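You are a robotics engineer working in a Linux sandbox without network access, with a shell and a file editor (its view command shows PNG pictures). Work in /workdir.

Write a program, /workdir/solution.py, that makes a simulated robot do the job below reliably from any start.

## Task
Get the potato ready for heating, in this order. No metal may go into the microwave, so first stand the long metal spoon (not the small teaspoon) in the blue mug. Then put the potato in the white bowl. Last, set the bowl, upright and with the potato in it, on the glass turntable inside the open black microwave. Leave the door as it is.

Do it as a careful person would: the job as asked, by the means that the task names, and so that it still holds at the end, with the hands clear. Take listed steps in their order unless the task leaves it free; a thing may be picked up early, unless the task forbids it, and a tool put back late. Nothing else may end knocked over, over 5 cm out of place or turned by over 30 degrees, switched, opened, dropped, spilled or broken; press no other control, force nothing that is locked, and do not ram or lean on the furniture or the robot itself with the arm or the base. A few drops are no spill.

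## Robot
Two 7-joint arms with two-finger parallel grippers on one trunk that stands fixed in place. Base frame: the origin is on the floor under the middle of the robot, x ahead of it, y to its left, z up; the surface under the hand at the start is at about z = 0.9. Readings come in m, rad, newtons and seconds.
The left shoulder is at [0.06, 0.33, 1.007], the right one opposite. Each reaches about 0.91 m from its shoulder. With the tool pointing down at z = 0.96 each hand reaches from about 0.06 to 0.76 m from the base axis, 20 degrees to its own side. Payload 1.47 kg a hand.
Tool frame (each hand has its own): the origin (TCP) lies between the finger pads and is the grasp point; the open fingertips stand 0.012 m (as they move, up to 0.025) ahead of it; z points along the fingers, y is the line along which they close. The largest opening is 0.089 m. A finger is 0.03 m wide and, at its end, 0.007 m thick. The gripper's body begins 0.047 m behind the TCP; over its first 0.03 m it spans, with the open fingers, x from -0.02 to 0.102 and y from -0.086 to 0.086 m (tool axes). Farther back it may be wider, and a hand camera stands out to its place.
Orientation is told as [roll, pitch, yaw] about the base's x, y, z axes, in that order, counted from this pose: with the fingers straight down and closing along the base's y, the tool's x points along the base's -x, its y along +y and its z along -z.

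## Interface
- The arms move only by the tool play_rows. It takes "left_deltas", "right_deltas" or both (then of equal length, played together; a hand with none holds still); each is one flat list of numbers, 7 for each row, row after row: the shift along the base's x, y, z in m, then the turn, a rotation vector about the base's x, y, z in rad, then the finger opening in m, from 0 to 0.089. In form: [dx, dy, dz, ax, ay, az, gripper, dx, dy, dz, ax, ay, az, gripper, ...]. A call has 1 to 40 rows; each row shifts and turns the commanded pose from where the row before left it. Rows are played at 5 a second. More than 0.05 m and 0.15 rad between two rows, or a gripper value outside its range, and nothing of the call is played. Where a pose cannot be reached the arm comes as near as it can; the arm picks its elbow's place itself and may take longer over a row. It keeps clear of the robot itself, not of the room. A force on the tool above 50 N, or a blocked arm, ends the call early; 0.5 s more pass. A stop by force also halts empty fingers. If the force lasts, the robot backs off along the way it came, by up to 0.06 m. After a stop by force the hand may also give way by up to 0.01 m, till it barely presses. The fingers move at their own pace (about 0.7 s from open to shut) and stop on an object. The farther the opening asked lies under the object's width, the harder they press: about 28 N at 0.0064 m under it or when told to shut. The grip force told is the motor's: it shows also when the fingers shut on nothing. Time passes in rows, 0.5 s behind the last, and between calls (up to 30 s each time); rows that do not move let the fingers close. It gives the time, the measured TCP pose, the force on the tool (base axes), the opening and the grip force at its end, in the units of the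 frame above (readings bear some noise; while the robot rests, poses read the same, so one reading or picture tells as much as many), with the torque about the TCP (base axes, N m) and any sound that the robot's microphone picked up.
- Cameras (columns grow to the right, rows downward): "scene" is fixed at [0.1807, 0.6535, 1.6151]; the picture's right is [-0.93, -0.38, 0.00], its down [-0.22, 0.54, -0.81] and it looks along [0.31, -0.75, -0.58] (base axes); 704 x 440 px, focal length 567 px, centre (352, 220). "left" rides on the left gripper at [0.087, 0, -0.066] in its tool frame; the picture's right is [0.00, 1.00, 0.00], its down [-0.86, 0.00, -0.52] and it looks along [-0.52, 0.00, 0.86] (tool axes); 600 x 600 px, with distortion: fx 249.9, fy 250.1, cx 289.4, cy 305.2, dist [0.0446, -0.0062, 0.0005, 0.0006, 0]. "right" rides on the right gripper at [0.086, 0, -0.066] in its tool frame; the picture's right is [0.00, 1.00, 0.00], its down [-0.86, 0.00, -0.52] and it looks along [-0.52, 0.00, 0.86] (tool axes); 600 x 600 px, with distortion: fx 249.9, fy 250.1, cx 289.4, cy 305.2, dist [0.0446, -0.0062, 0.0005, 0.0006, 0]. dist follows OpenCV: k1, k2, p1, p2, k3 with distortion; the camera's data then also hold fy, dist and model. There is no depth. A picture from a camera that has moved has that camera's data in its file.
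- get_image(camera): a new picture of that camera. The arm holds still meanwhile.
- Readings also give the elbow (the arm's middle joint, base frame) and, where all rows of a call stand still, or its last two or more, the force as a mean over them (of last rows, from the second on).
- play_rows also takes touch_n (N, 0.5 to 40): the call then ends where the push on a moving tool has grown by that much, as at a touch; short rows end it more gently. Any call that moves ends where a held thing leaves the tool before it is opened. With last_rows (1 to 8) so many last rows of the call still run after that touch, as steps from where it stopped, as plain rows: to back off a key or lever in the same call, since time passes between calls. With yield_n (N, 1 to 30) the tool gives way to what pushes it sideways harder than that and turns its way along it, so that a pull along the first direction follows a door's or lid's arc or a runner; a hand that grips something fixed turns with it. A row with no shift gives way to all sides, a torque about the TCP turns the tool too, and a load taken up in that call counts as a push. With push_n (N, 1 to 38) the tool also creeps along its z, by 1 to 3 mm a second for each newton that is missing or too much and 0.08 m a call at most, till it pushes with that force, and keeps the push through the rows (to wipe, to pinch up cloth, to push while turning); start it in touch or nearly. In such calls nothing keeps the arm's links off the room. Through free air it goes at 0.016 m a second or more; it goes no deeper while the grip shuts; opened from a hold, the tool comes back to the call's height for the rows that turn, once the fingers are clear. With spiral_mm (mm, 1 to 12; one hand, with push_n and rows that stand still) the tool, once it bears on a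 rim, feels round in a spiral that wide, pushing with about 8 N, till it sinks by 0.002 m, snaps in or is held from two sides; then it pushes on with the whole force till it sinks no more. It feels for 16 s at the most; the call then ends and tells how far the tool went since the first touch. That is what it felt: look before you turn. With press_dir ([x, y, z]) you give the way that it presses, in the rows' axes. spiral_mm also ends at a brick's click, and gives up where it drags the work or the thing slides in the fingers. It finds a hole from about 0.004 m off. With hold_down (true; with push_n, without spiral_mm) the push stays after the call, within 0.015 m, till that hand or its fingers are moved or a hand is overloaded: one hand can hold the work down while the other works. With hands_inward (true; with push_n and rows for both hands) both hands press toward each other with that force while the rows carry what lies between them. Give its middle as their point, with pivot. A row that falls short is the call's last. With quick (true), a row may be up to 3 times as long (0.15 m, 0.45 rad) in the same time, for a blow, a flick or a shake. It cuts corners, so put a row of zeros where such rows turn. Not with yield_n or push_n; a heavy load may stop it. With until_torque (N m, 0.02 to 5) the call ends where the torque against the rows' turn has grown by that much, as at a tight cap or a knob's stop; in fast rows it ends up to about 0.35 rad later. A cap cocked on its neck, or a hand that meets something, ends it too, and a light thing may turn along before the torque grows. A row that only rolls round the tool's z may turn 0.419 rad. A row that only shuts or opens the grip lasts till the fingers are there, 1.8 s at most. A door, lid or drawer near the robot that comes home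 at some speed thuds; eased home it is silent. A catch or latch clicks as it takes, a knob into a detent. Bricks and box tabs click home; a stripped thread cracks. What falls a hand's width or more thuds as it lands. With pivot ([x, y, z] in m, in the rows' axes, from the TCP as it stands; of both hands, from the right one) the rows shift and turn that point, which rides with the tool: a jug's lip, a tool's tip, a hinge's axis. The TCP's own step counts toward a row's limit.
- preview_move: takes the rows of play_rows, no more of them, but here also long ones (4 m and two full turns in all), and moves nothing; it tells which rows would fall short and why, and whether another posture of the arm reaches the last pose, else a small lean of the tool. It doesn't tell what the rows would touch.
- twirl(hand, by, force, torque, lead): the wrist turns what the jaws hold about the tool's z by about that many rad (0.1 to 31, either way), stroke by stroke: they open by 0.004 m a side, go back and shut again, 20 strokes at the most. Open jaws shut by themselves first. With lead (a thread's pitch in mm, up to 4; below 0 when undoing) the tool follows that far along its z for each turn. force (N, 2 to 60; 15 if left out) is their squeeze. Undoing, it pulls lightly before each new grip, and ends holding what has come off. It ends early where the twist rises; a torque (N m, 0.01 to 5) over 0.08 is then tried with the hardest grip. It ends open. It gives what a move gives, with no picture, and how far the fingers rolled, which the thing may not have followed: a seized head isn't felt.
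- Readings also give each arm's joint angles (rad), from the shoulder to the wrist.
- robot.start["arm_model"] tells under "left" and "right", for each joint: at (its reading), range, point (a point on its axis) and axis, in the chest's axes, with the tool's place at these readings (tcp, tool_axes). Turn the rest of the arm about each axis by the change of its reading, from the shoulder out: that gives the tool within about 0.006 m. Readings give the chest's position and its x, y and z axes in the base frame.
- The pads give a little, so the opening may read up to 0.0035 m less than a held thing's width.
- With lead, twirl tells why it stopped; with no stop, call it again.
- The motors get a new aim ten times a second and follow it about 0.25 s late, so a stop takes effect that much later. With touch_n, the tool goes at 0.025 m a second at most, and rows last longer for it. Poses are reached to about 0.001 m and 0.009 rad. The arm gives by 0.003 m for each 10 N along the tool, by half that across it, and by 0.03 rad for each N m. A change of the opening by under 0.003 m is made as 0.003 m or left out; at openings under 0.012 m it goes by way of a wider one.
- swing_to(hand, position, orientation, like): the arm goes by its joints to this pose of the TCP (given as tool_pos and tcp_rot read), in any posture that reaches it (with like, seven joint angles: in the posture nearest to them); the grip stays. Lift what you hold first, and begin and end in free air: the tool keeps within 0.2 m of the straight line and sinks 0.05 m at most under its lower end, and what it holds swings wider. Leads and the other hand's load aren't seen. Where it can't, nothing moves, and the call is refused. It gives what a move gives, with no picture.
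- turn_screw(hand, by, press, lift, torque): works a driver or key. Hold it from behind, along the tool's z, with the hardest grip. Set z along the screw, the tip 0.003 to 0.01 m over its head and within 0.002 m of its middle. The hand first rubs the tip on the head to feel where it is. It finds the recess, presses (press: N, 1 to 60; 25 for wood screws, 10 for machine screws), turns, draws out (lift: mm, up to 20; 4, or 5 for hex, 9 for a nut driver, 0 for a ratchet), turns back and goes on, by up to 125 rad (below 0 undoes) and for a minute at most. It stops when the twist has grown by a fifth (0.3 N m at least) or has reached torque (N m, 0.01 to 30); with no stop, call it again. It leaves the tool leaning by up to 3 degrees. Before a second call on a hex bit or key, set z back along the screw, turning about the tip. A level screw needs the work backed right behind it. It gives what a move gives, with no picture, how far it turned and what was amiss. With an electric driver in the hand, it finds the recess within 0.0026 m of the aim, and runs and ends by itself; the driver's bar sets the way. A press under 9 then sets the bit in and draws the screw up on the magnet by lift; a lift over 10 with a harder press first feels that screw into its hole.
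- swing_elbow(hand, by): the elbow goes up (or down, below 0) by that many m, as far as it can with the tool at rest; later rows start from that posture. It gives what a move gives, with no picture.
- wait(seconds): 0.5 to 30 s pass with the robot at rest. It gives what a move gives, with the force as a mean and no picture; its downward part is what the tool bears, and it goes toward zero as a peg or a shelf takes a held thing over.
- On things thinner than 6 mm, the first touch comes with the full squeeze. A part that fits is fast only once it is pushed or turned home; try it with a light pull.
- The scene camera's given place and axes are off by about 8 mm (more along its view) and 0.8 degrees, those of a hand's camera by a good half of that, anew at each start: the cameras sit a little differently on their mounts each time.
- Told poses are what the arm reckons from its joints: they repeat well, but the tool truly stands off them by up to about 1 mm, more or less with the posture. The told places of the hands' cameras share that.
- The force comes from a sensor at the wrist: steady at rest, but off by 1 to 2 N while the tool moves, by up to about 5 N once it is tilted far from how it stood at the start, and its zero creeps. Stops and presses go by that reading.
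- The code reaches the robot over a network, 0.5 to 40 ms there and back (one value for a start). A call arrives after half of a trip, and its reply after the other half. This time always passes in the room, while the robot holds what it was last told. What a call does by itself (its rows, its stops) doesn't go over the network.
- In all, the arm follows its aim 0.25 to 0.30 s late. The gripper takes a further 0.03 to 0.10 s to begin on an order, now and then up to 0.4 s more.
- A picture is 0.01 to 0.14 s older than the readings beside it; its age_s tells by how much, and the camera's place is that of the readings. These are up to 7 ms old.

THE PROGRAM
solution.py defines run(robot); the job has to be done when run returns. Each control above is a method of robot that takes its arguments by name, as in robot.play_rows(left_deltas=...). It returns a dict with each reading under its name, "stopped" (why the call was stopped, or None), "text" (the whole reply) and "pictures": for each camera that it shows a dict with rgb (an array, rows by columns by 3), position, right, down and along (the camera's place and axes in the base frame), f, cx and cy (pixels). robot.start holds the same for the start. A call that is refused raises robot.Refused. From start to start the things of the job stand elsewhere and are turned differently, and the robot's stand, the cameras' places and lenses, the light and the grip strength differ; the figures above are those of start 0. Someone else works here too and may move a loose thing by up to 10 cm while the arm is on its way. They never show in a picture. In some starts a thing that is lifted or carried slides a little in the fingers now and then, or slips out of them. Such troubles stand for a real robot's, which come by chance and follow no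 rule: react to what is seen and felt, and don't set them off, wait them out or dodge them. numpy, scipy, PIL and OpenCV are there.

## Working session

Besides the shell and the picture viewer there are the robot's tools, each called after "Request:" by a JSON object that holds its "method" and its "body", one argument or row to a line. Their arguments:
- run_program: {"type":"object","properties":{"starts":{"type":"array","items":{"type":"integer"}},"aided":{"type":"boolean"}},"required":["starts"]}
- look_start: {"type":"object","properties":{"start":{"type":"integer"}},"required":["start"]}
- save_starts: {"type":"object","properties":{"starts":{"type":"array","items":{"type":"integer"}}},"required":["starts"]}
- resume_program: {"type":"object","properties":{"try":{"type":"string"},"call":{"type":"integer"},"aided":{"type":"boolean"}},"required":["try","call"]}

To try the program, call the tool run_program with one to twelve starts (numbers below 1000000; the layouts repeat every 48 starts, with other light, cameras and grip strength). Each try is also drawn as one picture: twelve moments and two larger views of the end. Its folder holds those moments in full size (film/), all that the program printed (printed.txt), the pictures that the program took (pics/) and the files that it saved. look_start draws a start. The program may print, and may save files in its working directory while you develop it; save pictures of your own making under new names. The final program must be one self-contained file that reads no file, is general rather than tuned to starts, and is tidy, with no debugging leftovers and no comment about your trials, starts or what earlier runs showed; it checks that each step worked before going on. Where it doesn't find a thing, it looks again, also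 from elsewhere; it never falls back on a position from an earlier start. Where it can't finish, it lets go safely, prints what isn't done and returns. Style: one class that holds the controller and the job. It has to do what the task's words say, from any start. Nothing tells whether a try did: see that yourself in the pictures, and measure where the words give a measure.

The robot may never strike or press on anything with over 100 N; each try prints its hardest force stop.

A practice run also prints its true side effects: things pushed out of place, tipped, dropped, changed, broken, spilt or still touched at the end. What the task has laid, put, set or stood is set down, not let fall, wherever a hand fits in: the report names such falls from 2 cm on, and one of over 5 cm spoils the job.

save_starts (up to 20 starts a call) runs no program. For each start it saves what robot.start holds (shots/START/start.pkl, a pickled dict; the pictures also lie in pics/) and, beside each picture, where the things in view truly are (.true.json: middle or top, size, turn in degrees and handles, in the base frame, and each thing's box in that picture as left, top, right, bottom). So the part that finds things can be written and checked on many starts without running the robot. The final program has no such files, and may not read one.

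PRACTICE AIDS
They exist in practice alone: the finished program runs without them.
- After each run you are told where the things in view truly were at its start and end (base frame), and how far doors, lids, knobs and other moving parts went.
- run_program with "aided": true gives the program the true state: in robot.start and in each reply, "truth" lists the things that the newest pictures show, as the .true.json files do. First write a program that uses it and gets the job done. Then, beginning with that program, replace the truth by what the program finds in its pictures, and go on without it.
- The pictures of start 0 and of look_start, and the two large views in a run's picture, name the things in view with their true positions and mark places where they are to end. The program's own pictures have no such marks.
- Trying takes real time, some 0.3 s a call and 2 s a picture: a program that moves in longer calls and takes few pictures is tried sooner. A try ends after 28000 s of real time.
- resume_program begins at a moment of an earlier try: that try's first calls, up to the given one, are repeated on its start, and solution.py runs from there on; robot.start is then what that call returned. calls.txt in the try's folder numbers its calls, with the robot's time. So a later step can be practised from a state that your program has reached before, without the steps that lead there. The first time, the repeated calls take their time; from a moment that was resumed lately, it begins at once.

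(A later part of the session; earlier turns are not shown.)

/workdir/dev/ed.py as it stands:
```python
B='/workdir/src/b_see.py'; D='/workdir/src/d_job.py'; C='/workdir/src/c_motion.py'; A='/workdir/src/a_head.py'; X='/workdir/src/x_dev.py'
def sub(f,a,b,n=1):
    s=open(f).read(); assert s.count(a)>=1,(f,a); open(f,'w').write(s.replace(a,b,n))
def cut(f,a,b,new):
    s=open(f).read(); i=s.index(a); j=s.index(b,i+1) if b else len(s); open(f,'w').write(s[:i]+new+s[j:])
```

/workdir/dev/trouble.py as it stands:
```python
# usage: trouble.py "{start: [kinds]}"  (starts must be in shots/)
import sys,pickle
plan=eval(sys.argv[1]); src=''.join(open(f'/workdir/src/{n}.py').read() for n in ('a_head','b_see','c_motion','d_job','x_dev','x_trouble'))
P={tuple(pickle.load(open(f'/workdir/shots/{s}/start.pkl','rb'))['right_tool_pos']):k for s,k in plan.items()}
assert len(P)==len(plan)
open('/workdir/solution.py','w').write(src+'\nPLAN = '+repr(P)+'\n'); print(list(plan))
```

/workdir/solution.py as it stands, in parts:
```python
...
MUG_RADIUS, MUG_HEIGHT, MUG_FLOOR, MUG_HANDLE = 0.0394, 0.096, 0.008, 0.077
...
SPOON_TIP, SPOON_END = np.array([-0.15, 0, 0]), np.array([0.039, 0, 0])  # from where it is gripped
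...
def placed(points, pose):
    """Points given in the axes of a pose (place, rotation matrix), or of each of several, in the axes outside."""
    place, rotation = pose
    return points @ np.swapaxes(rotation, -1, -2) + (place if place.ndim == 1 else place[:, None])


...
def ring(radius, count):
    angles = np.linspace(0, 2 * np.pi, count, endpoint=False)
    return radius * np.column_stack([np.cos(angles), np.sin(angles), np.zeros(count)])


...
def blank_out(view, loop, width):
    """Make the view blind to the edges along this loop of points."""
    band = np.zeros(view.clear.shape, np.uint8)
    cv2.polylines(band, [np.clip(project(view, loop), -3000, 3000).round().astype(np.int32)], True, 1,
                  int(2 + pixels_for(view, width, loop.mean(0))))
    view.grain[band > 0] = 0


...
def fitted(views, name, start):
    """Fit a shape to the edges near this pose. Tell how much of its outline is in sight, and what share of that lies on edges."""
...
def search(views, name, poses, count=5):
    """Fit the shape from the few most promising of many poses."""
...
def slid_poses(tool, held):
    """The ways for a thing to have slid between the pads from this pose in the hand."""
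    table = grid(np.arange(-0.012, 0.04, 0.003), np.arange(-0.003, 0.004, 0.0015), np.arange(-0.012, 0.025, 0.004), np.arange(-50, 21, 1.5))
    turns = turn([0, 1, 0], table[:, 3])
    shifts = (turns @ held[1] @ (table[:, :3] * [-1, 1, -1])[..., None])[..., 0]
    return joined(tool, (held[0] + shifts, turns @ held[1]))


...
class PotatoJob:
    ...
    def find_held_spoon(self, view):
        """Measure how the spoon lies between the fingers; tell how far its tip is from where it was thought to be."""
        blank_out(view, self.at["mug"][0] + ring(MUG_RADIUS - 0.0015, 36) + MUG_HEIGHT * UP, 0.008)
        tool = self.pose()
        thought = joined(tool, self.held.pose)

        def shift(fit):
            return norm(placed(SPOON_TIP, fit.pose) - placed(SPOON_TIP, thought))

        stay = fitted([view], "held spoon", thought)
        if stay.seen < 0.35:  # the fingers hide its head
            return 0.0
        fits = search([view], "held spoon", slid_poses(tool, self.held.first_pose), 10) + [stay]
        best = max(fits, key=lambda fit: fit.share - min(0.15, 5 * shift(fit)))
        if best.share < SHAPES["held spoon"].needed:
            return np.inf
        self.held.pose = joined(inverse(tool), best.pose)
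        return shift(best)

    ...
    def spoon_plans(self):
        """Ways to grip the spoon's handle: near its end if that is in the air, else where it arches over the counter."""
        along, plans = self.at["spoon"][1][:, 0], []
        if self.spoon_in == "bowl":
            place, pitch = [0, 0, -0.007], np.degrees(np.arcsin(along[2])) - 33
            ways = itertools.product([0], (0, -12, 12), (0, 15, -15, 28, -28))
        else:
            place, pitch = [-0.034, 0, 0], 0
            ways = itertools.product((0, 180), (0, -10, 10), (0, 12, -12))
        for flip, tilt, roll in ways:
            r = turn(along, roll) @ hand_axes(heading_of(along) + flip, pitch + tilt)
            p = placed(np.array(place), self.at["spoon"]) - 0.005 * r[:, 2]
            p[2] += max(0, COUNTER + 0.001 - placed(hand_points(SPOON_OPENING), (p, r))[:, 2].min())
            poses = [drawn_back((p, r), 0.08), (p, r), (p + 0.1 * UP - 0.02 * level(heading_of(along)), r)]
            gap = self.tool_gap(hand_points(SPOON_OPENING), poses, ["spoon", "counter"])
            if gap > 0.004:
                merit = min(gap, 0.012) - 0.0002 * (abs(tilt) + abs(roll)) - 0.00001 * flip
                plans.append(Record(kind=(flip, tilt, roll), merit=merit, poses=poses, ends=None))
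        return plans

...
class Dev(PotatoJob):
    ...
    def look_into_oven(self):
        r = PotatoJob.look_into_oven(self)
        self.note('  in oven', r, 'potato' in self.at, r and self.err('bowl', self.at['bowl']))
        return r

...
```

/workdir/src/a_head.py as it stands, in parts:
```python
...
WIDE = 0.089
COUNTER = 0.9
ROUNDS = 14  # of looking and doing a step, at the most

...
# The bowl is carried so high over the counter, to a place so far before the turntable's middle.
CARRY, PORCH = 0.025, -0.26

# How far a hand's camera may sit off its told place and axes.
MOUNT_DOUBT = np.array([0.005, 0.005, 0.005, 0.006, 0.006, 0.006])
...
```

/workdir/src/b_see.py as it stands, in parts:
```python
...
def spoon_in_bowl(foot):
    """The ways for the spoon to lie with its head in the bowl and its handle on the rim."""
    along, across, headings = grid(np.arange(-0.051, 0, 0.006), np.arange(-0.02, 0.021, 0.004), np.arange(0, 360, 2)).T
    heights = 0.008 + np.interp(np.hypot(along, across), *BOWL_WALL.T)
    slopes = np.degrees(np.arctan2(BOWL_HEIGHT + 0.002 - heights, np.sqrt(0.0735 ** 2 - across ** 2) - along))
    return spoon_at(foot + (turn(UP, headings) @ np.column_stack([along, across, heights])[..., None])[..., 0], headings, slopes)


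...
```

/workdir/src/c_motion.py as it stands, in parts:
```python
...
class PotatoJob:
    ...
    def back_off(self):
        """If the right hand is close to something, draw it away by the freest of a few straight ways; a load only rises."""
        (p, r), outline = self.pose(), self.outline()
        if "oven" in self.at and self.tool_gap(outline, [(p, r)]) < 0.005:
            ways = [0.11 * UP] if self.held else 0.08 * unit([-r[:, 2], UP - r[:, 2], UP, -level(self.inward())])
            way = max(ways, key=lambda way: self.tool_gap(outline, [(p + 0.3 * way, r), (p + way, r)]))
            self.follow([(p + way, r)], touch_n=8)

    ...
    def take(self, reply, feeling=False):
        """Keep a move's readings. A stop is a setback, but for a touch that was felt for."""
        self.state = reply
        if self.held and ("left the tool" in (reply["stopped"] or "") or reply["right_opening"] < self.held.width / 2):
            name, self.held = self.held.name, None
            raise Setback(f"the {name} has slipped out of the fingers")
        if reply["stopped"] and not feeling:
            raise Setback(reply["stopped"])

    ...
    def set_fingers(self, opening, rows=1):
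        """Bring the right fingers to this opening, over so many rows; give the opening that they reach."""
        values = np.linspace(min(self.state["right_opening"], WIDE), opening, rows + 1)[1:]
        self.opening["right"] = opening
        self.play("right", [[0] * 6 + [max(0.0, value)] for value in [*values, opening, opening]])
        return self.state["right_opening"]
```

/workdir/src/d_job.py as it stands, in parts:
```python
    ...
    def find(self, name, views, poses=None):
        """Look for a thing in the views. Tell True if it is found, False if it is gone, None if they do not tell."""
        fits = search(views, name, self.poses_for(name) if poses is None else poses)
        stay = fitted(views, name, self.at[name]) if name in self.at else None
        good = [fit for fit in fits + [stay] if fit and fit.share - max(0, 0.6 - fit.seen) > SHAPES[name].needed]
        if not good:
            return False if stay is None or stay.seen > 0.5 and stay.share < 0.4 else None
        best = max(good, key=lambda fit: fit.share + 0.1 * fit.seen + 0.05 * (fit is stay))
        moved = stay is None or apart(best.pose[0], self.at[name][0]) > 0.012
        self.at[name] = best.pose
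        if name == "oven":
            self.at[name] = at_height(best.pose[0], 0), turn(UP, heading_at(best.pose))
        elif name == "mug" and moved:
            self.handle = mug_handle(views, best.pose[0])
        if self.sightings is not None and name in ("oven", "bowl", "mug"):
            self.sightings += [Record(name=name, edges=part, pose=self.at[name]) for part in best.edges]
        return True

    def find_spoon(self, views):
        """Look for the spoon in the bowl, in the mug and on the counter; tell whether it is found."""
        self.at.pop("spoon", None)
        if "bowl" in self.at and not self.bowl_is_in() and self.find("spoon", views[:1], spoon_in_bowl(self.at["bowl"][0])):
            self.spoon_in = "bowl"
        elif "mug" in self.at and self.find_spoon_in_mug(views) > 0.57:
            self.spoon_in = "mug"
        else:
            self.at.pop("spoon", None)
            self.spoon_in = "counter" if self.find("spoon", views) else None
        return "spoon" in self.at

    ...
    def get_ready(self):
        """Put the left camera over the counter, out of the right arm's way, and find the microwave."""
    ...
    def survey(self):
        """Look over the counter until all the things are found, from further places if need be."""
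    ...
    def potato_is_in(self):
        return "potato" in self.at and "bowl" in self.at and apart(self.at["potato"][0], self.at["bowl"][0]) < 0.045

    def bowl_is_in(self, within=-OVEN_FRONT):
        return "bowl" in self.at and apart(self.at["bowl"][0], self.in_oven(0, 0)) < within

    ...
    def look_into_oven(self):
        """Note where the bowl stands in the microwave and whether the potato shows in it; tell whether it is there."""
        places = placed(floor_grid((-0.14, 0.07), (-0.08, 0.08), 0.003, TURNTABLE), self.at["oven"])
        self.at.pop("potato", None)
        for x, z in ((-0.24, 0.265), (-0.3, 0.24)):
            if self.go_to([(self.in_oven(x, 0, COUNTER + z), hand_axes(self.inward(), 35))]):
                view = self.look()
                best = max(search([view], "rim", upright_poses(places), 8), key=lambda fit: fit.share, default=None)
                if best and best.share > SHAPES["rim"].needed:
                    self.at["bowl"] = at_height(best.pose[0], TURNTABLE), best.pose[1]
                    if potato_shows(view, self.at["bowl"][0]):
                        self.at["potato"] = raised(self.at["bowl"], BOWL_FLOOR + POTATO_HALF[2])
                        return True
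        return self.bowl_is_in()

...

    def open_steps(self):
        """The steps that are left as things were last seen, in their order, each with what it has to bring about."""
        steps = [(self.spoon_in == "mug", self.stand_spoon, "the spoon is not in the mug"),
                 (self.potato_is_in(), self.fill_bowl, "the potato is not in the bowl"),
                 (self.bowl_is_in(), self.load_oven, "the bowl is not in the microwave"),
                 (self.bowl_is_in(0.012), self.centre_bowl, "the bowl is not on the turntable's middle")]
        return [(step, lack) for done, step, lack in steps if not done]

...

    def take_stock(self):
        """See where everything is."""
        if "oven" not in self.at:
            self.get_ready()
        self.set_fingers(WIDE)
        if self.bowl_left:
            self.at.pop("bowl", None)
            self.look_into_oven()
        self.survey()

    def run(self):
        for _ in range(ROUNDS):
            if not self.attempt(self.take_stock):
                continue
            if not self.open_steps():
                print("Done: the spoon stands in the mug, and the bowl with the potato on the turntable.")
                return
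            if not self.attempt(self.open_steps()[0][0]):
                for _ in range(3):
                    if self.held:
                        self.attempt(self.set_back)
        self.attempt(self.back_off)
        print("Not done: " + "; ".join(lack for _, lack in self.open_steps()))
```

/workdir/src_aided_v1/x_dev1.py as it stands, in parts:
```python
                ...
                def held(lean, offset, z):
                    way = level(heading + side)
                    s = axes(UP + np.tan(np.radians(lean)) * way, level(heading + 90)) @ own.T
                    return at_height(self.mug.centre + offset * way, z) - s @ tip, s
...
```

Request:
{"method": "run_program", "body": {
  "starts": [31,33,39,40],
  "aided": true
}}

```text
start 31: the program ran to its end; ended at 246 s after 131 calls; force stops 0; side effects: none; picture: runs/029_start31/film.png
truly, at the start (base frame, m): spoon middle [0.525, -0.064, 0.959], turned -81.0 degrees; mug middle [0.303, -0.037, 0.947], turned 173.0 degrees; potato middle [0.418, -0.368, 0.926], turned -5.0 degrees; cereal bowl middle [0.53, -0.12, 0.934], turned -90.0 degrees; microwave cavity top [0.923, -0.28, 0.965], turned -106.0 degrees; microwave door middle [0.661, 0.012, 1.042], turned to 100.0 degrees (shut 0.0, open 100.0)
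truly, at the end (base frame, m): spoon middle [0.315, -0.013, 0.983], turned -77.0 degrees; mug middle [0.303, -0.037, 0.947], turned 173.0 degrees; cereal bowl middle [0.918, -0.279, 0.999], turned -149.0 degrees; microwave door middle [0.661, 0.012, 1.042], turned to 100.0 degrees (shut 0.0, open 100.0)
truly, parts that move: microwave door turns from 0 (shut) to 100 (open) degrees: 100 at the start, 100 to 100 on the way, 100 at the end; thaw by time key slides from 0 (shut) to 1 (open) mm: -0 at the start, -0 to -0 on the way, -0 at the end; popcorn key slides from 0 (shut) to 1 (open) mm: -0 at the start, -0 to -0 on the way, -0 at the end; mixed vegetables key slides from 0 (shut) to 1 (open) mm: -0 at the start, -0 to -0 on the way, -0 at the end; thaw by weight key slides from 0 (shut) to 1 (open) mm: -0 at the start, -0 to -0 on the way, -0 at the end; baked potato key slides from 0 (shut) to 1 (open) mm: -0 at the start, -0 to -0 on the way, -0 at the end; ten min key slides from 0 (shut) to 1 (open) mm: -0 at the start, -0 to -0 on the way, -0 at the end; hot drink key slides from 0 (shut) to 1 (open) mm: -0 at the start, -0 to -0 on the way, -0 at the end
TROUBLE [('drop', 'spoon', 0.2)]
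Setback stand_spoon the spoon has slipped out of the fingers
Done: the spoon stands in the mug, and the bowl with the potato on the turntable.

start 33: the program ran to its end; ended at 255 s after 138 calls; force stops 0; side effects: none; picture: runs/029_start33/film.png
truly, at the start (base frame, m): spoon middle [0.475, -0.064, 0.959], turned -81.0 degrees; mug middle [0.306, -0.008, 0.947], turned -81.0 degrees; potato middle [0.227, -0.321, 0.926], turned 92.0 degrees; cereal bowl middle [0.48, -0.12, 0.934], turned -90.0 degrees; microwave cavity top [0.873, -0.28, 0.965], turned -106.0 degrees; microwave door middle [0.611, 0.012, 1.042], turned to 100.0 degrees (shut 0.0, open 100.0); thaw by time key middle [0.652, -0.444, 1.101], slid to -0.0 (shut 0.0, open 0.001)
truly, at the end (base frame, m): spoon middle [0.279, 0.039, 0.999], turned -28.0 degrees; mug middle [0.302, -0.002, 0.947], turned -83.0 degrees; potato middle [0.871, -0.277, 0.999], turned 107.0 degrees; cereal bowl middle [0.87, -0.279, 0.999], turned -151.0 degrees; microwave door middle [0.611, 0.012, 1.042], turned to 100.0 degrees (shut 0.0, open 100.0)
truly, parts that move: microwave door turns from 0 (shut) to 100 (open) degrees: 100 at the start, 100 to 100 on the way, 100 at the end; thaw by time key slides from 0 (shut) to 1 (open) mm: -0 at the start, -0 to -0 on the way, -0 at the end; popcorn key slides from 0 (shut) to 1 (open) mm: -0 at the start, -0 to -0 on the way, -0 at the end; thaw by weight key slides from 0 (shut) to 1 (open) mm: -0 at the start, -0 to -0 on the way, -0 at the end; baked potato key slides from 0 (shut) to 1 (open) mm: -0 at the start, -0 to -0 on the way, -0 at the end; mixed vegetables key slides from 0 (shut) to 1 (open) mm: -0 at the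 start, -0 to -0 on the way, -0 at the end; hot drink key slides from 0 (shut) to 1 (open) mm: -0 at the start, -0 to -0 on the way, -0 at the end; ten min key slides from 0 (shut) to 1 (open) mm: -0 at the start, -0 to -0 on the way, -0 at the end
TROUBLE [('drop', 'spoon', 0.22)]
Setback stand_spoon the spoon has slipped out of the fingers
Setback stand_spoon the spoon has slipped out of the fingers
Done: the spoon stands in the mug, and the bowl with the potato on the turntable.

start 39: the program ran to its end; ended at 280 s after 97 calls; force stops 0; side effects: dessert spoon was dropped, not set down; picture: runs/029_start39/film.png
truly, at the start (base frame, m): spoon middle [0.525, -0.014, 0.959], turned -81.0 degrees; mug middle [0.301, 0.106, 0.947], turned -164.0 degrees; potato middle [0.398, -0.238, 0.926], turned 21.0 degrees; cereal bowl middle [0.53, -0.07, 0.934], turned -90.0 degrees; microwave cavity top [0.923, -0.23, 0.965], turned -106.0 degrees; microwave door middle [0.661, 0.062, 1.042], turned to 100.0 degrees (shut 0.0, open 100.0); thaw by time key middle [0.702, -0.393, 1.101], slid to -0.0 (shut 0.0, open 0.001); thaw by weight key middle [0.694, -0.424, 1.101], slid to -0.0 (shut 0.0, open 0.001); popcorn key middle [0.704, -0.389, 1.081], slid to -0.0 (shut 0.0, open 0.001); baked potato key middle [0.698, -0.409, 1.081], slid to -0.0 (shut 0.0, open 0.001); mixed vegetables key middle [0.704, -0.389, 1.065], slid to -0.0 (shut 0.0, open 0.001); pizza key middle [0.692, -0.429, 1.081], slid to -0.0 (shut 0.0, open 0.001); hot drink key middle [0.698, -0.409, 1.065], slid to -0.0 (shut 0.0, open 0.001)
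truly, at the end (base frame, m): spoon middle [0.414, 0.144, 0.909], turned -76.0 degrees; mug middle [0.301, 0.106, 0.947], turned -164.0 degrees; potato middle [0.398, -0.238, 0.926], turned 21.0 degrees; cereal bowl middle [0.53, -0.07, 0.934], turned -90.0 degrees; microwave door middle [0.661, 0.062, 1.042], turned to 100.0 degrees (shut 0.0, open 100.0)
truly, parts that move: microwave door turns from 0 (shut) to 100 (open) degrees: 100 at the start, 100 to 100 on the way, 100 at the end; thaw by time key slides from 0 (shut) to 1 (open) mm: -0 at the start, -0 to -0 on the way, -0 at the end; thaw by weight key slides from 0 (shut) to 1 (open) mm: -0 at the start, -0 to -0 on the way, -0 at the end; popcorn key slides from 0 (shut) to 1 (open) mm: -0 at the start, -0 to -0 on the way, -0 at the end; baked potato key slides from 0 (shut) to 1 (open) mm: -0 at the start, -0 to -0 on the way, -0 at the end; mixed vegetables key slides from 0 (shut) to 1 (open) mm: -0 at the start, -0 to -0 on the way, -0 at the end; pizza key slides from 0 (shut) to 1 (open) mm: -0 at the start, -0 to -0 on the way, -0 at the end; hot drink key slides from 0 (shut) to 1 (open) mm: -0 at the start, -0 to -0 on the way, -0 at the end
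TROUBLE [('drop', 'spoon', 0.2)]
Setback stand_spoon the spoon has slipped out of the fingers
Setback stand_spoon there is no free way to the mug
Setback stand_spoon there is no free way to the spoon
Setback stand_spoon there is no free way to the spoon
Setback stand_spoon there is no free way to the spoon
Setback stand_spoon there is no free way to the spoon
Setback stand_spoon there is no free way to the spoon
Setback stand_spoon there is no free way to the spoon
Not done: the spoon is not in the mug; the potato is not in the bowl; the bowl is not in the microwave; the bowl is not on the turntable's middle

start 40: the program ran to its end; ended at 282 s after 150 calls; force stops 0; side effects: none; picture: runs/029_start40/film.png
truly, at the start (base frame, m): spoon middle [0.525, -0.064, 0.959], turned -81.0 degrees; mug middle [0.32, -0.029, 0.947], turned 27.0 degrees; potato middle [0.326, -0.27, 0.926], turned -138.0 degrees; cereal bowl middle [0.53, -0.12, 0.934], turned -90.0 degrees; microwave cavity top [0.923, -0.28, 0.965], turned -106.0 degrees; microwave door middle [0.661, 0.012, 1.042], turned to 100.0 degrees (shut 0.0, open 100.0)
truly, at the end (base frame, m): spoon middle [0.291, -0.014, 0.983], turned -62.0 degrees; mug middle [0.32, -0.029, 0.947], turned 27.0 degrees; cereal bowl middle [0.921, -0.278, 0.999], turned -148.0 degrees; microwave door middle [0.661, 0.012, 1.042], turned to 100.0 degrees (shut 0.0, open 100.0)
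truly, parts that move: microwave door turns from 0 (shut) to 100 (open) degrees: 100 at the start, 100 to 100 on the way, 100 at the end; thaw by time key slides from 0 (shut) to 1 (open) mm: -0 at the start, -0 to -0 on the way, -0 at the end; popcorn key slides from 0 (shut) to 1 (open) mm: -0 at the start, -0 to -0 on the way, -0 at the end; mixed vegetables key slides from 0 (shut) to 1 (open) mm: -0 at the start, -0 to -0 on the way, -0 at the end; thaw by weight key slides from 0 (shut) to 1 (open) mm: -0 at the start, -0 to -0 on the way, -0 at the end; baked potato key slides from 0 (shut) to 1 (open) mm: -0 at the start, -0 to -0 on the way, -0 at the end; ten min key slides from 0 (shut) to 1 (open) mm: -0 at the start, -0 to -0 on the way, -0 at the end; hot drink key slides from 0 (shut) to 1 (open) mm: -0 at the start, -0 to -0 on the way, -0 at the end
TROUBLE [('drop', 'spoon', 0.2)]
Setback stand_spoon the spoon has slipped out of the fingers
Setback stand_spoon there is no free way to the spoon
Setback stand_spoon the spoon has slipped out of the fingers
Done: the spoon stands in the mug, and the bowl with the potato on the turntable.
```

```bash
cd /workdir; for s in 31 33 39 40; do echo == $s; awk '/INJECT/{f=1} /STEP fill_bowl/{f=0} f' runs/029_start$s/log.txt | grep 'spoon\|SETBACK\|INJECT\|STOP\|plan\|held\|in mug\|TRUTH mug' | grep -v 'find spoon False\|STEP\|look p' | cut -c1-140 | head -36; done
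```

```text
== 31
  53.1 INJECT drop at [0.4238, -0.0208, 1.1385]
  59.0 SETBACK the spoon has slipped out of the fingers p=[0.4238, -0.0205, 1.1386] F=[0.3, 0.0, -0.1] o=0.0
  63.8    TRUTH spoon [0.412 0.049 0.909] -79.0 17
  63.8   find in mug 0.34 e=157
  63.8   find spoon True 0.60/2.00 other 0.37/1.16 e=2
  87.0 plan 6 ((0, 0, -12), 0.0039) cpu 0.3
  87.0   find spoon True 0.54/1.00 other 0.37/1.00 e=2
  92.2 grip spoon p=[0.405, 0.0718, 0.9297] F=[0.1, 0.1, 0.1] o=0.0315
  93.5 gripped spoon p=[0.405, 0.0718, 0.9296] F=[0.0, 0.2, 0.0] o=0.0099
  95.5    TRUTH spoon [0.418 0.03  1.01 ] -80.0 17
  95.5   find held 0.58 tip moved [ 0.  1. -6.] e=4
 111.3 plan 7 ((105, 0), 0.0031) cpu 0.5
 111.3    TRUTH spoon [ 0.318 -0.031  1.15 ] -156.0 90
 111.3   find held 0.51 tip moved [-0. -0.  1.] e=6
 115.0    TRUTH spoon [ 0.321 -0.034  1.108] -154.0 90
 115.0   find held 0.54 tip moved [-0.  0. -0.] e=6
 120.8 STOP stopped in row 6 (right hand): the force on the tool changed [] p=[0.3233, -0.0469, 1.0252] F=[0.5, 0.1, 0.9] o=0.0099
 120.8    TRUTH spoon [ 0.318 -0.029  1.001] -77.0 86
 120.8 release spoon p=[0.3233, -0.0469, 1.0252] F=[0.5, 0.1, 0.9] o=0.0099
 131.1    TRUTH spoon [ 0.315 -0.013  0.983] -77.0 55
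 131.1   find in mug 0.72 e=3
== 33
  54.1 INJECT drop at [0.364, 0.0134, 1.1577]
  60.4 SETBACK the spoon has slipped out of the fingers p=[0.3637, 0.0134, 1.1577] F=[-0.1, 0.1, 0.0] o=0.0
  65.1    TRUTH spoon [0.349 0.088 0.909] -78.0 17
  65.1   find in mug 0.32 e=104
  65.1   find spoon True 0.66/1.92 other 0.46/1.89 e=3
  86.2 plan 11 ((180, 0, 0), 0.0102) cpu 0.3
  86.2   find spoon True 0.60/1.00 other 0.47/1.00 e=1
  91.5 grip spoon p=[0.3452, 0.1074, 0.9251] F=[0.1, 0.0, 1.1] o=0.032
  93.0 gripped spoon p=[0.3448, 0.1073, 0.9255] F=[0.3, 0.1, 1.2] o=0.0097
  95.0    TRUTH spoon [0.353 0.07  1.008] -78.0 18
  95.0   find held 0.51 tip moved [-4.  6. -1.] e=12
  99.8 plan 23 ((120, 0), 0.0042) cpu 0.4
  99.8    TRUTH spoon [0.298 0.016 1.156] -69.0 88
  99.8   find held 0.47 tip moved [-18.   3. -39.] e=45
 103.4 plan 60 ((120, 0), 0.0183) cpu 0.3
 103.4    TRUTH spoon [0.29  0.021 1.181] 116.0 103
 103.4   find held 0.27 tip moved [0. 0. 0.] e=36
 107.2    TRUTH spoon [0.289 0.02  1.138] 116.0 103
 107.2   find held 0.11 tip moved [0. 0. 0.] e=37
 110.1 STOP stopped in row 3 (right hand): the force on the tool changed [] p=[0.2946, 0.0079, 1.1057] F=[0.0, 0.1, 0.2] o=0.0097
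 110.1    TRUTH spoon [0.285 0.025 1.089] 111.0 99
 115.6 plan 63 ((120, 0), 0.0183) cpu 0.4
 115.6    TRUTH spoon [0.289 0.016 1.181] 115.0 103
 115.6   find held 0.25 tip moved [0. 0. 0.] e=36
 119.8    TRUTH spoon [0.29  0.019 1.138] 115.0 103
 119.8   find held 0.14 tip moved [0. 0. 0.] e=36
 125.5 SETBACK the spoon has slipped out of the fingers p=[0.2826, 0.03, 1.0346] F=[0.6, -0.5, -0.3] o=0.0027
 131.3    TRUTH spoon [0.279 0.039 0.999] -28.0 99
 131.3    TRUTH mug [0.3   0.016 0.947] -83.0 0
 131.3   find in mug 0.58 e=15
== 39
  49.9 INJECT drop at [0.4276, 0.0668, 1.1414]
  56.3 SETBACK the spoon has slipped out of the fingers p=[0.4276, 0.0669, 1.1413] F=[-0.2, -0.2, -0.7] o=0.0
  61.2    TRUTH spoon [0.412 0.147 0.909] -76.0 4
  61.2   find in mug 0.41 e=142
  61.2   find spoon True 0.51/2.00 other 0.46/2.00 e=8
  91.1 plan 2 ((0, -10, 0), 0.0048) cpu 0.3
  91.1   find spoon True 0.62/1.00 other 0.21/0.59 e=1
  96.4 grip spoon p=[0.4076, 0.1685, 0.9277] F=[-0.1, -0.1, 0.1] o=0.0317
  97.9 gripped spoon p=[0.4076, 0.1686, 0.9279] F=[0.0, -0.1, 0.7] o=0.0096
  99.8    TRUTH spoon [0.418 0.128 1.009] -77.0 3
  99.8   find held 0.32 tip moved [0. 0. 0.] e=1
  99.8 plan 0 None cpu 0.0
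  99.8 SETBACK there is no free way to the mug p=[0.4126, 0.1496, 1.0281] F=[0.1, 0.2, -0.2] o=0.0096
 107.8 STOP stopped in row 6 (right hand): the force on the tool changed [] p=[0.4078, 0.1653, 0.9275] F=[-0.2, 0.1, 0.5] o=0.0096
 108.5 release spoon p=[0.408, 0.1653, 0.9274] F=[-0.2, -0.5, 2.3] o=0.0096
 125.7    TRUTH spoon [0.414 0.144 0.909] -76.0 0
 125.7   find in mug 0.40 e=145
 125.7   find spoon True 0.51/2.00 other 0.35/2.00 e=7
 145.8 plan 0 None cpu 0.0
 145.8 SETBACK there is no free way to the spoon p=[0.314, -0.0836, 1.2697] F=[0.1, 0.1, -0.1] o=0.0317
 148.5   find in mug 0.42 e=143
 148.5   find spoon True 0.49/2.00 other 0.36/2.00 e=7
 173.5 plan 0 None cpu 0.0
 173.5 SETBACK there is no free way to the spoon p=[0.3143, -0.0845, 1.2698] F=[0.3, 0.1, 0.1] o=0.0317
 176.1   find in mug 0.42 e=146
 176.1   find spoon True 0.48/2.00 other 0.36/2.00 e=7
 197.3 plan 0 None cpu 0.0
 197.3 SETBACK there is no free way to the spoon p=[0.3136, -0.0835, 1.2702] F=[0.0, 0.2, 0.0] o=0.0319
 199.8   find in mug 0.44 e=145
 199.8   find spoon True 0.50/2.00 other 0.34/2.00 e=7
 220.3 plan 0 None cpu 0.0
 220.3 SETBACK there is no free way to the spoon p=[0.3135, -0.0839, 1.2704] F=[-0.1, 0.1, -0.1] o=0.0317
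 222.8   find in mug 0.43 e=145
 222.8   find spoon True 0.51/2.00 other 0.38/2.00 e=5
 254.7 plan 0 None cpu 0.0
 254.7 SETBACK there is no free way to the spoon p=[0.3135, -0.0844, 1.2694] F=[0.1, 0.1, -0.1] o=0.0317
== 40
  53.2 INJECT drop at [0.4201, -0.0214, 1.1389]
  58.7 SETBACK the spoon has slipped out of the fingers p=[0.4197, -0.0218, 1.1405] F=[0.1, 0.1, 0.1] o=0.0
  63.6    TRUTH spoon [0.404 0.047 0.909] -79.0 0
  63.6   find in mug 0.45 e=155
  63.6   find spoon True 0.46/2.00 other 0.32/1.28 e=7
  85.6 plan 6 ((0, 0, -12), 0.0063) cpu 0.3
  85.6   find spoon True 0.45/0.89 other 0.42/1.00 e=7
  85.6 plan 0 None cpu 0.0
  85.6 SETBACK there is no free way to the spoon p=[0.3905, 0.065, 1.0083] F=[0.3, -0.3, 0.2] o=0.0317
  92.9   find in mug 0.47 e=156
  92.9   find spoon True 0.48/2.00 other 0.33/2.00 e=7
 118.8 plan 6 ((0, 0, -12), 0.0066) cpu 0.5
 118.8   find spoon True 0.46/1.00 other 0.23/0.94 e=3
 124.4 grip spoon p=[0.4006, 0.069, 0.9301] F=[-0.2, -0.1, -0.1] o=0.0317
 126.0 gripped spoon p=[0.4007, 0.069, 0.9299] F=[0.0, 0.2, 0.1] o=0.0092
 127.9    TRUTH spoon [0.411 0.027 1.009] -83.0 6
 127.9   find held 0.51 tip moved [-1.  5. -8.] e=2
 133.3 plan 12 ((105, 0), 0.0003) cpu 0.6
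 133.3    TRUTH spoon [ 0.304 -0.027  1.149] -113.0 88
 133.3   find held 0.58 tip moved [1. 1. 0.] e=5
 138.3    TRUTH spoon [ 0.302 -0.028  1.107] -95.0 86
 138.3   find held 0.49 tip moved [0. 0. 1.] e=4
 144.6 STOP stopped in row 6 (right hand): the force on the tool changed [] p=[0.3069, -0.0408, 1.0252] F=[0.0, 0.5, 0.0] o=0.0
 144.6 SETBACK the spoon has slipped out of the fingers p=[0.3069, -0.0408, 1.0252] F=[0.0, 0.5, 0.0] o=0.0
 150.0    TRUTH spoon [ 0.291 -0.014  0.983] -62.0 55
 150.0   find in mug 0.74 e=5
```

View /workdir/runs/029_start33/film.png

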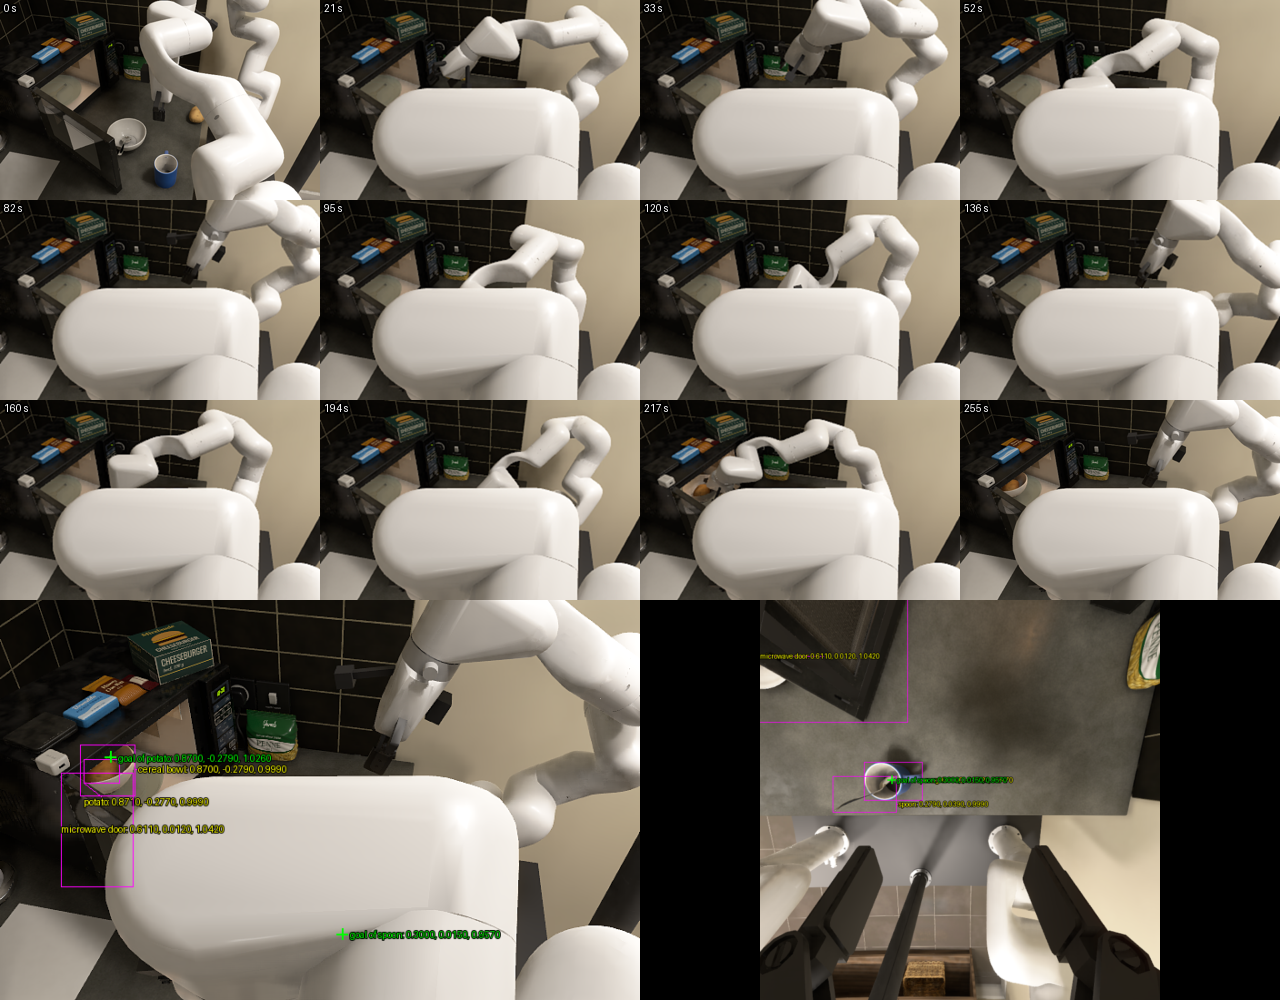

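```bash
cd /workdir && python3 - <<'E'
import sys; sys.path.insert(0,'dev')
from ed import *
sub(D,'''        stay = fitted([view], "held spoon", thought)
        if stay.seen < 0.35:  # the fingers hide its head
            return 0.0
        fits = search([view], "held spoon", slid_poses(tool, self.held.first_pose), 10) + [stay]
''','''        fits = search([view], "held spoon", slid_poses(tool, self.held.first_pose), 10) + [fitted([view], "held spoon", thought)]
''')
sub(D,'''        blank_out(view, self.at["mug"][0] + ring(MUG_RADIUS''','''        if placed(SPOON_TIP, self.held.first_pose)[0] < 0:  # its head is behind the fingers, out of sight
            return 0.0
        blank_out(view, self.at["mug"][0] + ring(MUG_RADIUS''')
sub(D,''' - 0.00001 * flip''',''' + 0.00003 * flip''')
E
python3 dev/trouble.py "{41:[('drop','spoon',0.2)], 33:[('drop','spoon',0.22)], 39:[('drop','spoon',0.2)], 42:[('drop','spoon',0.21)]}"; sed -i 's/^ROUNDS = 14/ROUNDS = 8/' solution.py
```

```text
[41, 33, 39, 42]
```

Request:
{"method": "run_program", "body": {
  "starts": [33,39,41,42],
  "aided": true
}}

```text
start 33: the program ran to its end; ended at 318 s after 150 calls; force stops 0; side effects: none; picture: runs/030_start33/film.png
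truly, at the start (base frame, m): spoon middle [0.475, -0.064, 0.959], turned -81.0 degrees; mug middle [0.306, -0.008, 0.947], turned -81.0 degrees; potato middle [0.227, -0.321, 0.926], turned 92.0 degrees; cereal bowl middle [0.48, -0.12, 0.934], turned -90.0 degrees; microwave cavity top [0.873, -0.28, 0.965], turned -106.0 degrees; microwave door middle [0.611, 0.012, 1.042], turned to 100.0 degrees (shut 0.0, open 100.0); thaw by time key middle [0.652, -0.444, 1.101], slid to -0.0 (shut 0.0, open 0.001)
truly, at the end (base frame, m): spoon middle [0.315, -0.024, 0.991], turned 109.0 degrees; mug middle [0.306, -0.008, 0.947], turned -81.0 degrees; potato middle [0.87, -0.276, 0.999], turned 120.0 degrees; cereal bowl middle [0.87, -0.279, 0.999], turned -136.0 degrees; microwave door middle [0.611, 0.012, 1.042], turned to 100.0 degrees (shut 0.0, open 100.0)
truly, parts that move: microwave door turns from 0 (shut) to 100 (open) degrees: 100 at the start, 100 to 100 on the way, 100 at the end; thaw by time key slides from 0 (shut) to 1 (open) mm: -0 at the start, -0 to -0 on the way, -0 at the end; popcorn key slides from 0 (shut) to 1 (open) mm: -0 at the start, -0 to -0 on the way, -0 at the end; thaw by weight key slides from 0 (shut) to 1 (open) mm: -0 at the start, -0 to -0 on the way, -0 at the end; baked potato key slides from 0 (shut) to 1 (open) mm: -0 at the start, -0 to -0 on the way, -0 at the end; mixed vegetables key slides from 0 (shut) to 1 (open) mm: -0 at the start, -0 to -0 on the way, -0 at the end; hot drink key slides from 0 (shut) to 1 (open) mm: -0 at the start, -0 to -0 on the way, -0 at the end; ten min key slides from 0 (shut) to 1 (open) mm: -0 at the start, -0 to -0 on the way, -0 at the end
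TROUBLE [('drop', 'spoon', 0.22)]
Setback stand_spoon the spoon has slipped out of the fingers
Setback stand_spoon the spoon has slipped out of the fingers
Done: the spoon stands in the mug, and the bowl with the potato on the turntable.

start 39: the program ran to its end; ended at 263 s after 69 calls; force stops 0; side effects: dessert spoon was dropped, not set down; picture: runs/030_start39/film.png
truly, at the start (base frame, m): spoon middle [0.525, -0.014, 0.959], turned -81.0 degrees; mug middle [0.301, 0.106, 0.947], turned -164.0 degrees; potato middle [0.398, -0.238, 0.926], turned 21.0 degrees; cereal bowl middle [0.53, -0.07, 0.934], turned -90.0 degrees; microwave cavity top [0.923, -0.23, 0.965], turned -106.0 degrees; microwave door middle [0.661, 0.062, 1.042], turned to 100.0 degrees (shut 0.0, open 100.0); thaw by time key middle [0.702, -0.393, 1.101], slid to -0.0 (shut 0.0, open 0.001); thaw by weight key middle [0.694, -0.424, 1.101], slid to -0.0 (shut 0.0, open 0.001); popcorn key middle [0.704, -0.389, 1.081], slid to -0.0 (shut 0.0, open 0.001); baked potato key middle [0.698, -0.409, 1.081], slid to -0.0 (shut 0.0, open 0.001); mixed vegetables key middle [0.704, -0.389, 1.065], slid to -0.0 (shut 0.0, open 0.001); pizza key middle [0.692, -0.429, 1.081], slid to -0.0 (shut 0.0, open 0.001); hot drink key middle [0.698, -0.409, 1.065], slid to -0.0 (shut 0.0, open 0.001)
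truly, at the end (base frame, m): spoon middle [0.421, 0.136, 0.909], turned -78.0 degrees; mug middle [0.301, 0.106, 0.947], turned -164.0 degrees; potato middle [0.398, -0.238, 0.926], turned 21.0 degrees; cereal bowl middle [0.53, -0.07, 0.934], turned -90.0 degrees; microwave door middle [0.661, 0.062, 1.042], turned to 100.0 degrees (shut 0.0, open 100.0)
truly, parts that move: microwave door turns from 0 (shut) to 100 (open) degrees: 100 at the start, 100 to 100 on the way, 100 at the end; thaw by time key slides from 0 (shut) to 1 (open) mm: -0 at the start, -0 to -0 on the way, -0 at the end; thaw by weight key slides from 0 (shut) to 1 (open) mm: -0 at the start, -0 to -0 on the way, -0 at the end; popcorn key slides from 0 (shut) to 1 (open) mm: -0 at the start, -0 to -0 on the way, -0 at the end; baked potato key slides from 0 (shut) to 1 (open) mm: -0 at the start, -0 to -0 on the way, -0 at the end; mixed vegetables key slides from 0 (shut) to 1 (open) mm: -0 at the start, -0 to -0 on the way, -0 at the end; pizza key slides from 0 (shut) to 1 (open) mm: -0 at the start, -0 to -0 on the way, -0 at the end; hot drink key slides from 0 (shut) to 1 (open) mm: -0 at the start, -0 to -0 on the way, -0 at the end
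TROUBLE [('drop', 'spoon', 0.2)]
Setback stand_spoon the spoon has slipped out of the fingers
Setback stand_spoon there is no free way to the spoon
Setback stand_spoon there is no free way to the spoon
Setback stand_spoon there is no free way to the spoon
Setback stand_spoon there is no free way to the spoon
Setback stand_spoon there is no free way to the spoon
Setback stand_spoon there is no free way to the spoon
Setback stand_spoon there is no free way to the spoon
Not done: the spoon is not in the mug; the potato is not in the bowl; the bowl is not in the microwave; the bowl is not on the turntable's middle

start 41: the program ran to its end; ended at 311 s after 129 calls; force stops 0; side effects: none; picture: runs/030_start41/film.png
truly, at the start (base frame, m): spoon middle [0.525, -0.014, 0.959], turned -81.0 degrees; mug middle [0.305, 0.068, 0.947], turned 150.0 degrees; potato middle [0.329, -0.117, 0.926], turned -139.0 degrees; cereal bowl middle [0.53, -0.07, 0.934], turned -90.0 degrees; microwave cavity top [0.923, -0.23, 0.965], turned -106.0 degrees; microwave door middle [0.661, 0.062, 1.042], turned to 100.0 degrees (shut 0.0, open 100.0)
truly, at the end (base frame, m): spoon middle [0.314, 0.085, 0.983], turned -81.0 degrees; mug middle [0.305, 0.068, 0.947], turned 150.0 degrees; potato middle [0.918, -0.227, 0.999], turned 112.0 degrees; cereal bowl middle [0.918, -0.227, 0.999], turned -149.0 degrees; microwave door middle [0.661, 0.062, 1.042], turned to 100.0 degrees (shut 0.0, open 100.0)
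truly, parts that move: microwave door turns from 0 (shut) to 100 (open) degrees: 100 at the start, 100 to 100 on the way, 100 at the end; thaw by time key slides from 0 (shut) to 1 (open) mm: -0 at the start, -0 to -0 on the way, -0 at the end; popcorn key slides from 0 (shut) to 1 (open) mm: -0 at the start, -0 to -0 on the way, -0 at the end; thaw by weight key slides from 0 (shut) to 1 (open) mm: -0 at the start, -0 to -0 on the way, -0 at the end; baked potato key slides from 0 (shut) to 1 (open) mm: -0 at the start, -0 to -0 on the way, -0 at the end; mixed vegetables key slides from 0 (shut) to 1 (open) mm: -0 at the start, -0 to -0 on the way, -0 at the end; hot drink key slides from 0 (shut) to 1 (open) mm: -0 at the start, -0 to -0 on the way, -0 at the end; ten min key slides from 0 (shut) to 1 (open) mm: -0 at the start, -0 to -0 on the way, -0 at the end
TROUBLE [('drop', 'spoon', 0.2)]
Setback stand_spoon the spoon has slipped out of the fingers
Setback stand_spoon the spoon has slipped out of the fingers
Done: the spoon stands in the mug, and the bowl with the potato on the turntable.

start 42: the program ran to its end; ended at 268 s after 68 calls; force stops 0; side effects: dessert spoon was dropped, not set down; picture: runs/030_start42/film.png
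truly, at the start (base frame, m): spoon middle [0.525, -0.014, 0.959], turned -81.0 degrees; mug middle [0.342, 0.063, 0.947], turned 124.0 degrees; potato middle [0.412, -0.242, 0.926], turned 9.0 degrees; cereal bowl middle [0.53, -0.07, 0.934], turned -90.0 degrees; microwave cavity top [0.923, -0.23, 0.965], turned -106.0 degrees; microwave door middle [0.661, 0.062, 1.042], turned to 100.0 degrees (shut 0.0, open 100.0); thaw by time key middle [0.702, -0.393, 1.101], slid to -0.0 (shut 0.0, open 0.001); thaw by weight key middle [0.694, -0.424, 1.101], slid to -0.0 (shut 0.0, open 0.001); popcorn key middle [0.704, -0.389, 1.081], slid to -0.0 (shut 0.0, open 0.001); baked potato key middle [0.698, -0.409, 1.081], slid to -0.0 (shut 0.0, open 0.001); mixed vegetables key middle [0.704, -0.389, 1.065], slid to -0.0 (shut 0.0, open 0.001); pizza key middle [0.692, -0.429, 1.081], slid to -0.0 (shut 0.0, open 0.001); hot drink key middle [0.698, -0.409, 1.065], slid to -0.0 (shut 0.0, open 0.001)
truly, at the end (base frame, m): spoon middle [0.42, 0.118, 0.909], turned -79.0 degrees; mug middle [0.342, 0.063, 0.947], turned 124.0 degrees; potato middle [0.412, -0.242, 0.926], turned 9.0 degrees; cereal bowl middle [0.53, -0.07, 0.934], turned -90.0 degrees; microwave door middle [0.661, 0.062, 1.042], turned to 100.0 degrees (shut 0.0, open 100.0)
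truly, parts that move: microwave door turns from 0 (shut) to 100 (open) degrees: 100 at the start, 100 to 100 on the way, 100 at the end; thaw by time key slides from 0 (shut) to 1 (open) mm: -0 at the start, -0 to -0 on the way, -0 at the end; thaw by weight key slides from 0 (shut) to 1 (open) mm: -0 at the start, -0 to -0 on the way, -0 at the end; popcorn key slides from 0 (shut) to 1 (open) mm: -0 at the start, -0 to -0 on the way, -0 at the end; baked potato key slides from 0 (shut) to 1 (open) mm: -0 at the start, -0 to -0 on the way, -0 at the end; mixed vegetables key slides from 0 (shut) to 1 (open) mm: -0 at the start, -0 to -0 on the way, -0 at the end; pizza key slides from 0 (shut) to 1 (open) mm: -0 at the start, -0 to -0 on the way, -0 at the end; hot drink key slides from 0 (shut) to 1 (open) mm: -0 at the start, -0 to -0 on the way, -0 at the end
TROUBLE [('drop', 'spoon', 0.21)]
Setback stand_spoon the spoon has slipped out of the fingers
Setback stand_spoon there is no free way to the spoon
Setback stand_spoon there is no free way to the spoon
Setback stand_spoon there is no free way to the spoon
Setback stand_spoon there is no free way to the spoon
Setback stand_spoon there is no free way to the spoon
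Setback stand_spoon there is no free way to the spoon
Setback stand_spoon there is no free way to the spoon
Not done: the spoon is not in the mug; the potato is not in the bowl; the bowl is not in the microwave; the bowl is not on the turntable's middle
```

```bash
cd /workdir && python3 - <<'E'
import sys; sys.path.insert(0,'dev')
from ed import *
sub(C,'''reply["right_opening"] < self.held.width / 2)''','''reply["right_opening"] < 0.0015)''')
sub(D,'''        if "bowl" in self.at and not self.bowl_is_in() and self.find("spoon", views[:1], spoon_in_bowl(self.at["bowl"][0])):
''','''        if self.spoon_in != "mug" and "bowl" in self.at and self.find("spoon", views[:1], spoon_in_bowl(self.at["bowl"][0])):
''')
s=open(D).read(); i=s.index('    def open_steps')
s=s[:i]+'''    def take_stock(self):
        """Free the hand, and see where everything is."""
        if "oven" not in self.at:
            self.get_ready()
        self.held = None
        self.back_off()
        self.set_fingers(WIDE)
        if self.bowl_left:
            self.look_into_oven()
        self.survey()

    def next_step(self):
        """What is to be done next, as things were last seen; None if nothing is."""
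        if self.spoon_in != "mug":
            return self.stand_spoon
        if not self.bowl_is_in():
            return self.load_oven if self.potato_is_in() else self.fill_bowl
        return None if self.bowl_is_in(CENTRED) else self.centre_bowl

    def lacks(self):
        """What has not been seen to be as it should."""
        checks = {"the spoon is not in the mug": self.spoon_in == "mug",
                  "the potato is not in the bowl": self.potato_is_in(),
                  "the bowl is not on the turntable's middle": self.bowl_is_in(CENTRED)}
        return [lack for lack, holds in checks.items() if not holds]

    def attempt(self, step):
        """Carry out a step; tell whether it ran to its end."""
        try:
            step()
            return True
        except (Setback, self.robot.Refused) as setback:
            print(f"Setback: {setback}")
            return False

    def run(self):
        for _ in range(ROUNDS):
            if not self.attempt(self.take_stock):
                continue
            if self.next_step() is None:
                break
            self.attempt(self.next_step())
            for _ in range(3):
                if self.held:
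                    self.attempt(self.set_back)
        self.attempt(self.back_off)
        if self.lacks():
            print("Not done: " + "; ".join(self.lacks()) + ".")
        else:
            print("Done: the spoon stands in the mug, and the bowl with the potato on the turntable.")
'''
open(D,'w').write(s)
sub(D,'''        """Note where the bowl stands in the microwave and whether the potato shows in it; tell whether it is there."""
''','''        """Note where the bowl stands in the microwave, if it does, and whether the potato shows in it."""
''')
sub(D,'''        self.at.pop("potato", None)
        for x, z in''','''        self.at.pop("bowl", None)
        self.at.pop("potato", None)
        for x, z in''')
sub(D,'''                        return True
        return self.bowl_is_in()
''','''                        return
''')
sub(A,'''CARRY, PORCH = 0.025, -0.26
''','''CARRY, PORCH = 0.025, -0.26
CENTRED = 0.012  # how far off the turntable's middle it may end
''')
sub(X,'''        r = PotatoJob.look_into_oven(self)
''','''        PotatoJob.look_into_oven(self); r = 'bowl' in self.at
''')
E
cat > src/build.sh <<'E'
cd /workdir/src; { cat a_head.py b_see.py; echo; cat c_motion.py; echo; cat d_job.py; printf '\n\ndef run(robot):\n    PotatoJob(robot).run()\n'; } > ../solution.py
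E
python3 - <<'E'
import glob,re,numpy as np
T=[];F=[]
for f in glob.glob('/workdir/runs/0[123]*/log.txt'):
    if f<'/workdir/runs/019': continue
    for l in open(f):
        m=re.search(r'find in mug ([\d.]+) e=(\d+)',l)
        if m: (T if int(m.group(2))<30 else F).append(float(m.group(1)))
print(len(T),np.sort(T)[:15],len(F),np.sort(F)[-15:])
E
sh src/build_dev.sh
```

```text
186 [0.58 0.58 0.58 0.6  0.6  0.6  0.6  0.61 0.61 0.61 0.62 0.62 0.63 0.63
 0.63] 250 [0.52 0.52 0.52 0.52 0.52 0.53 0.53 0.53 0.53 0.53 0.54 0.54 0.54 0.54
 0.56]
```

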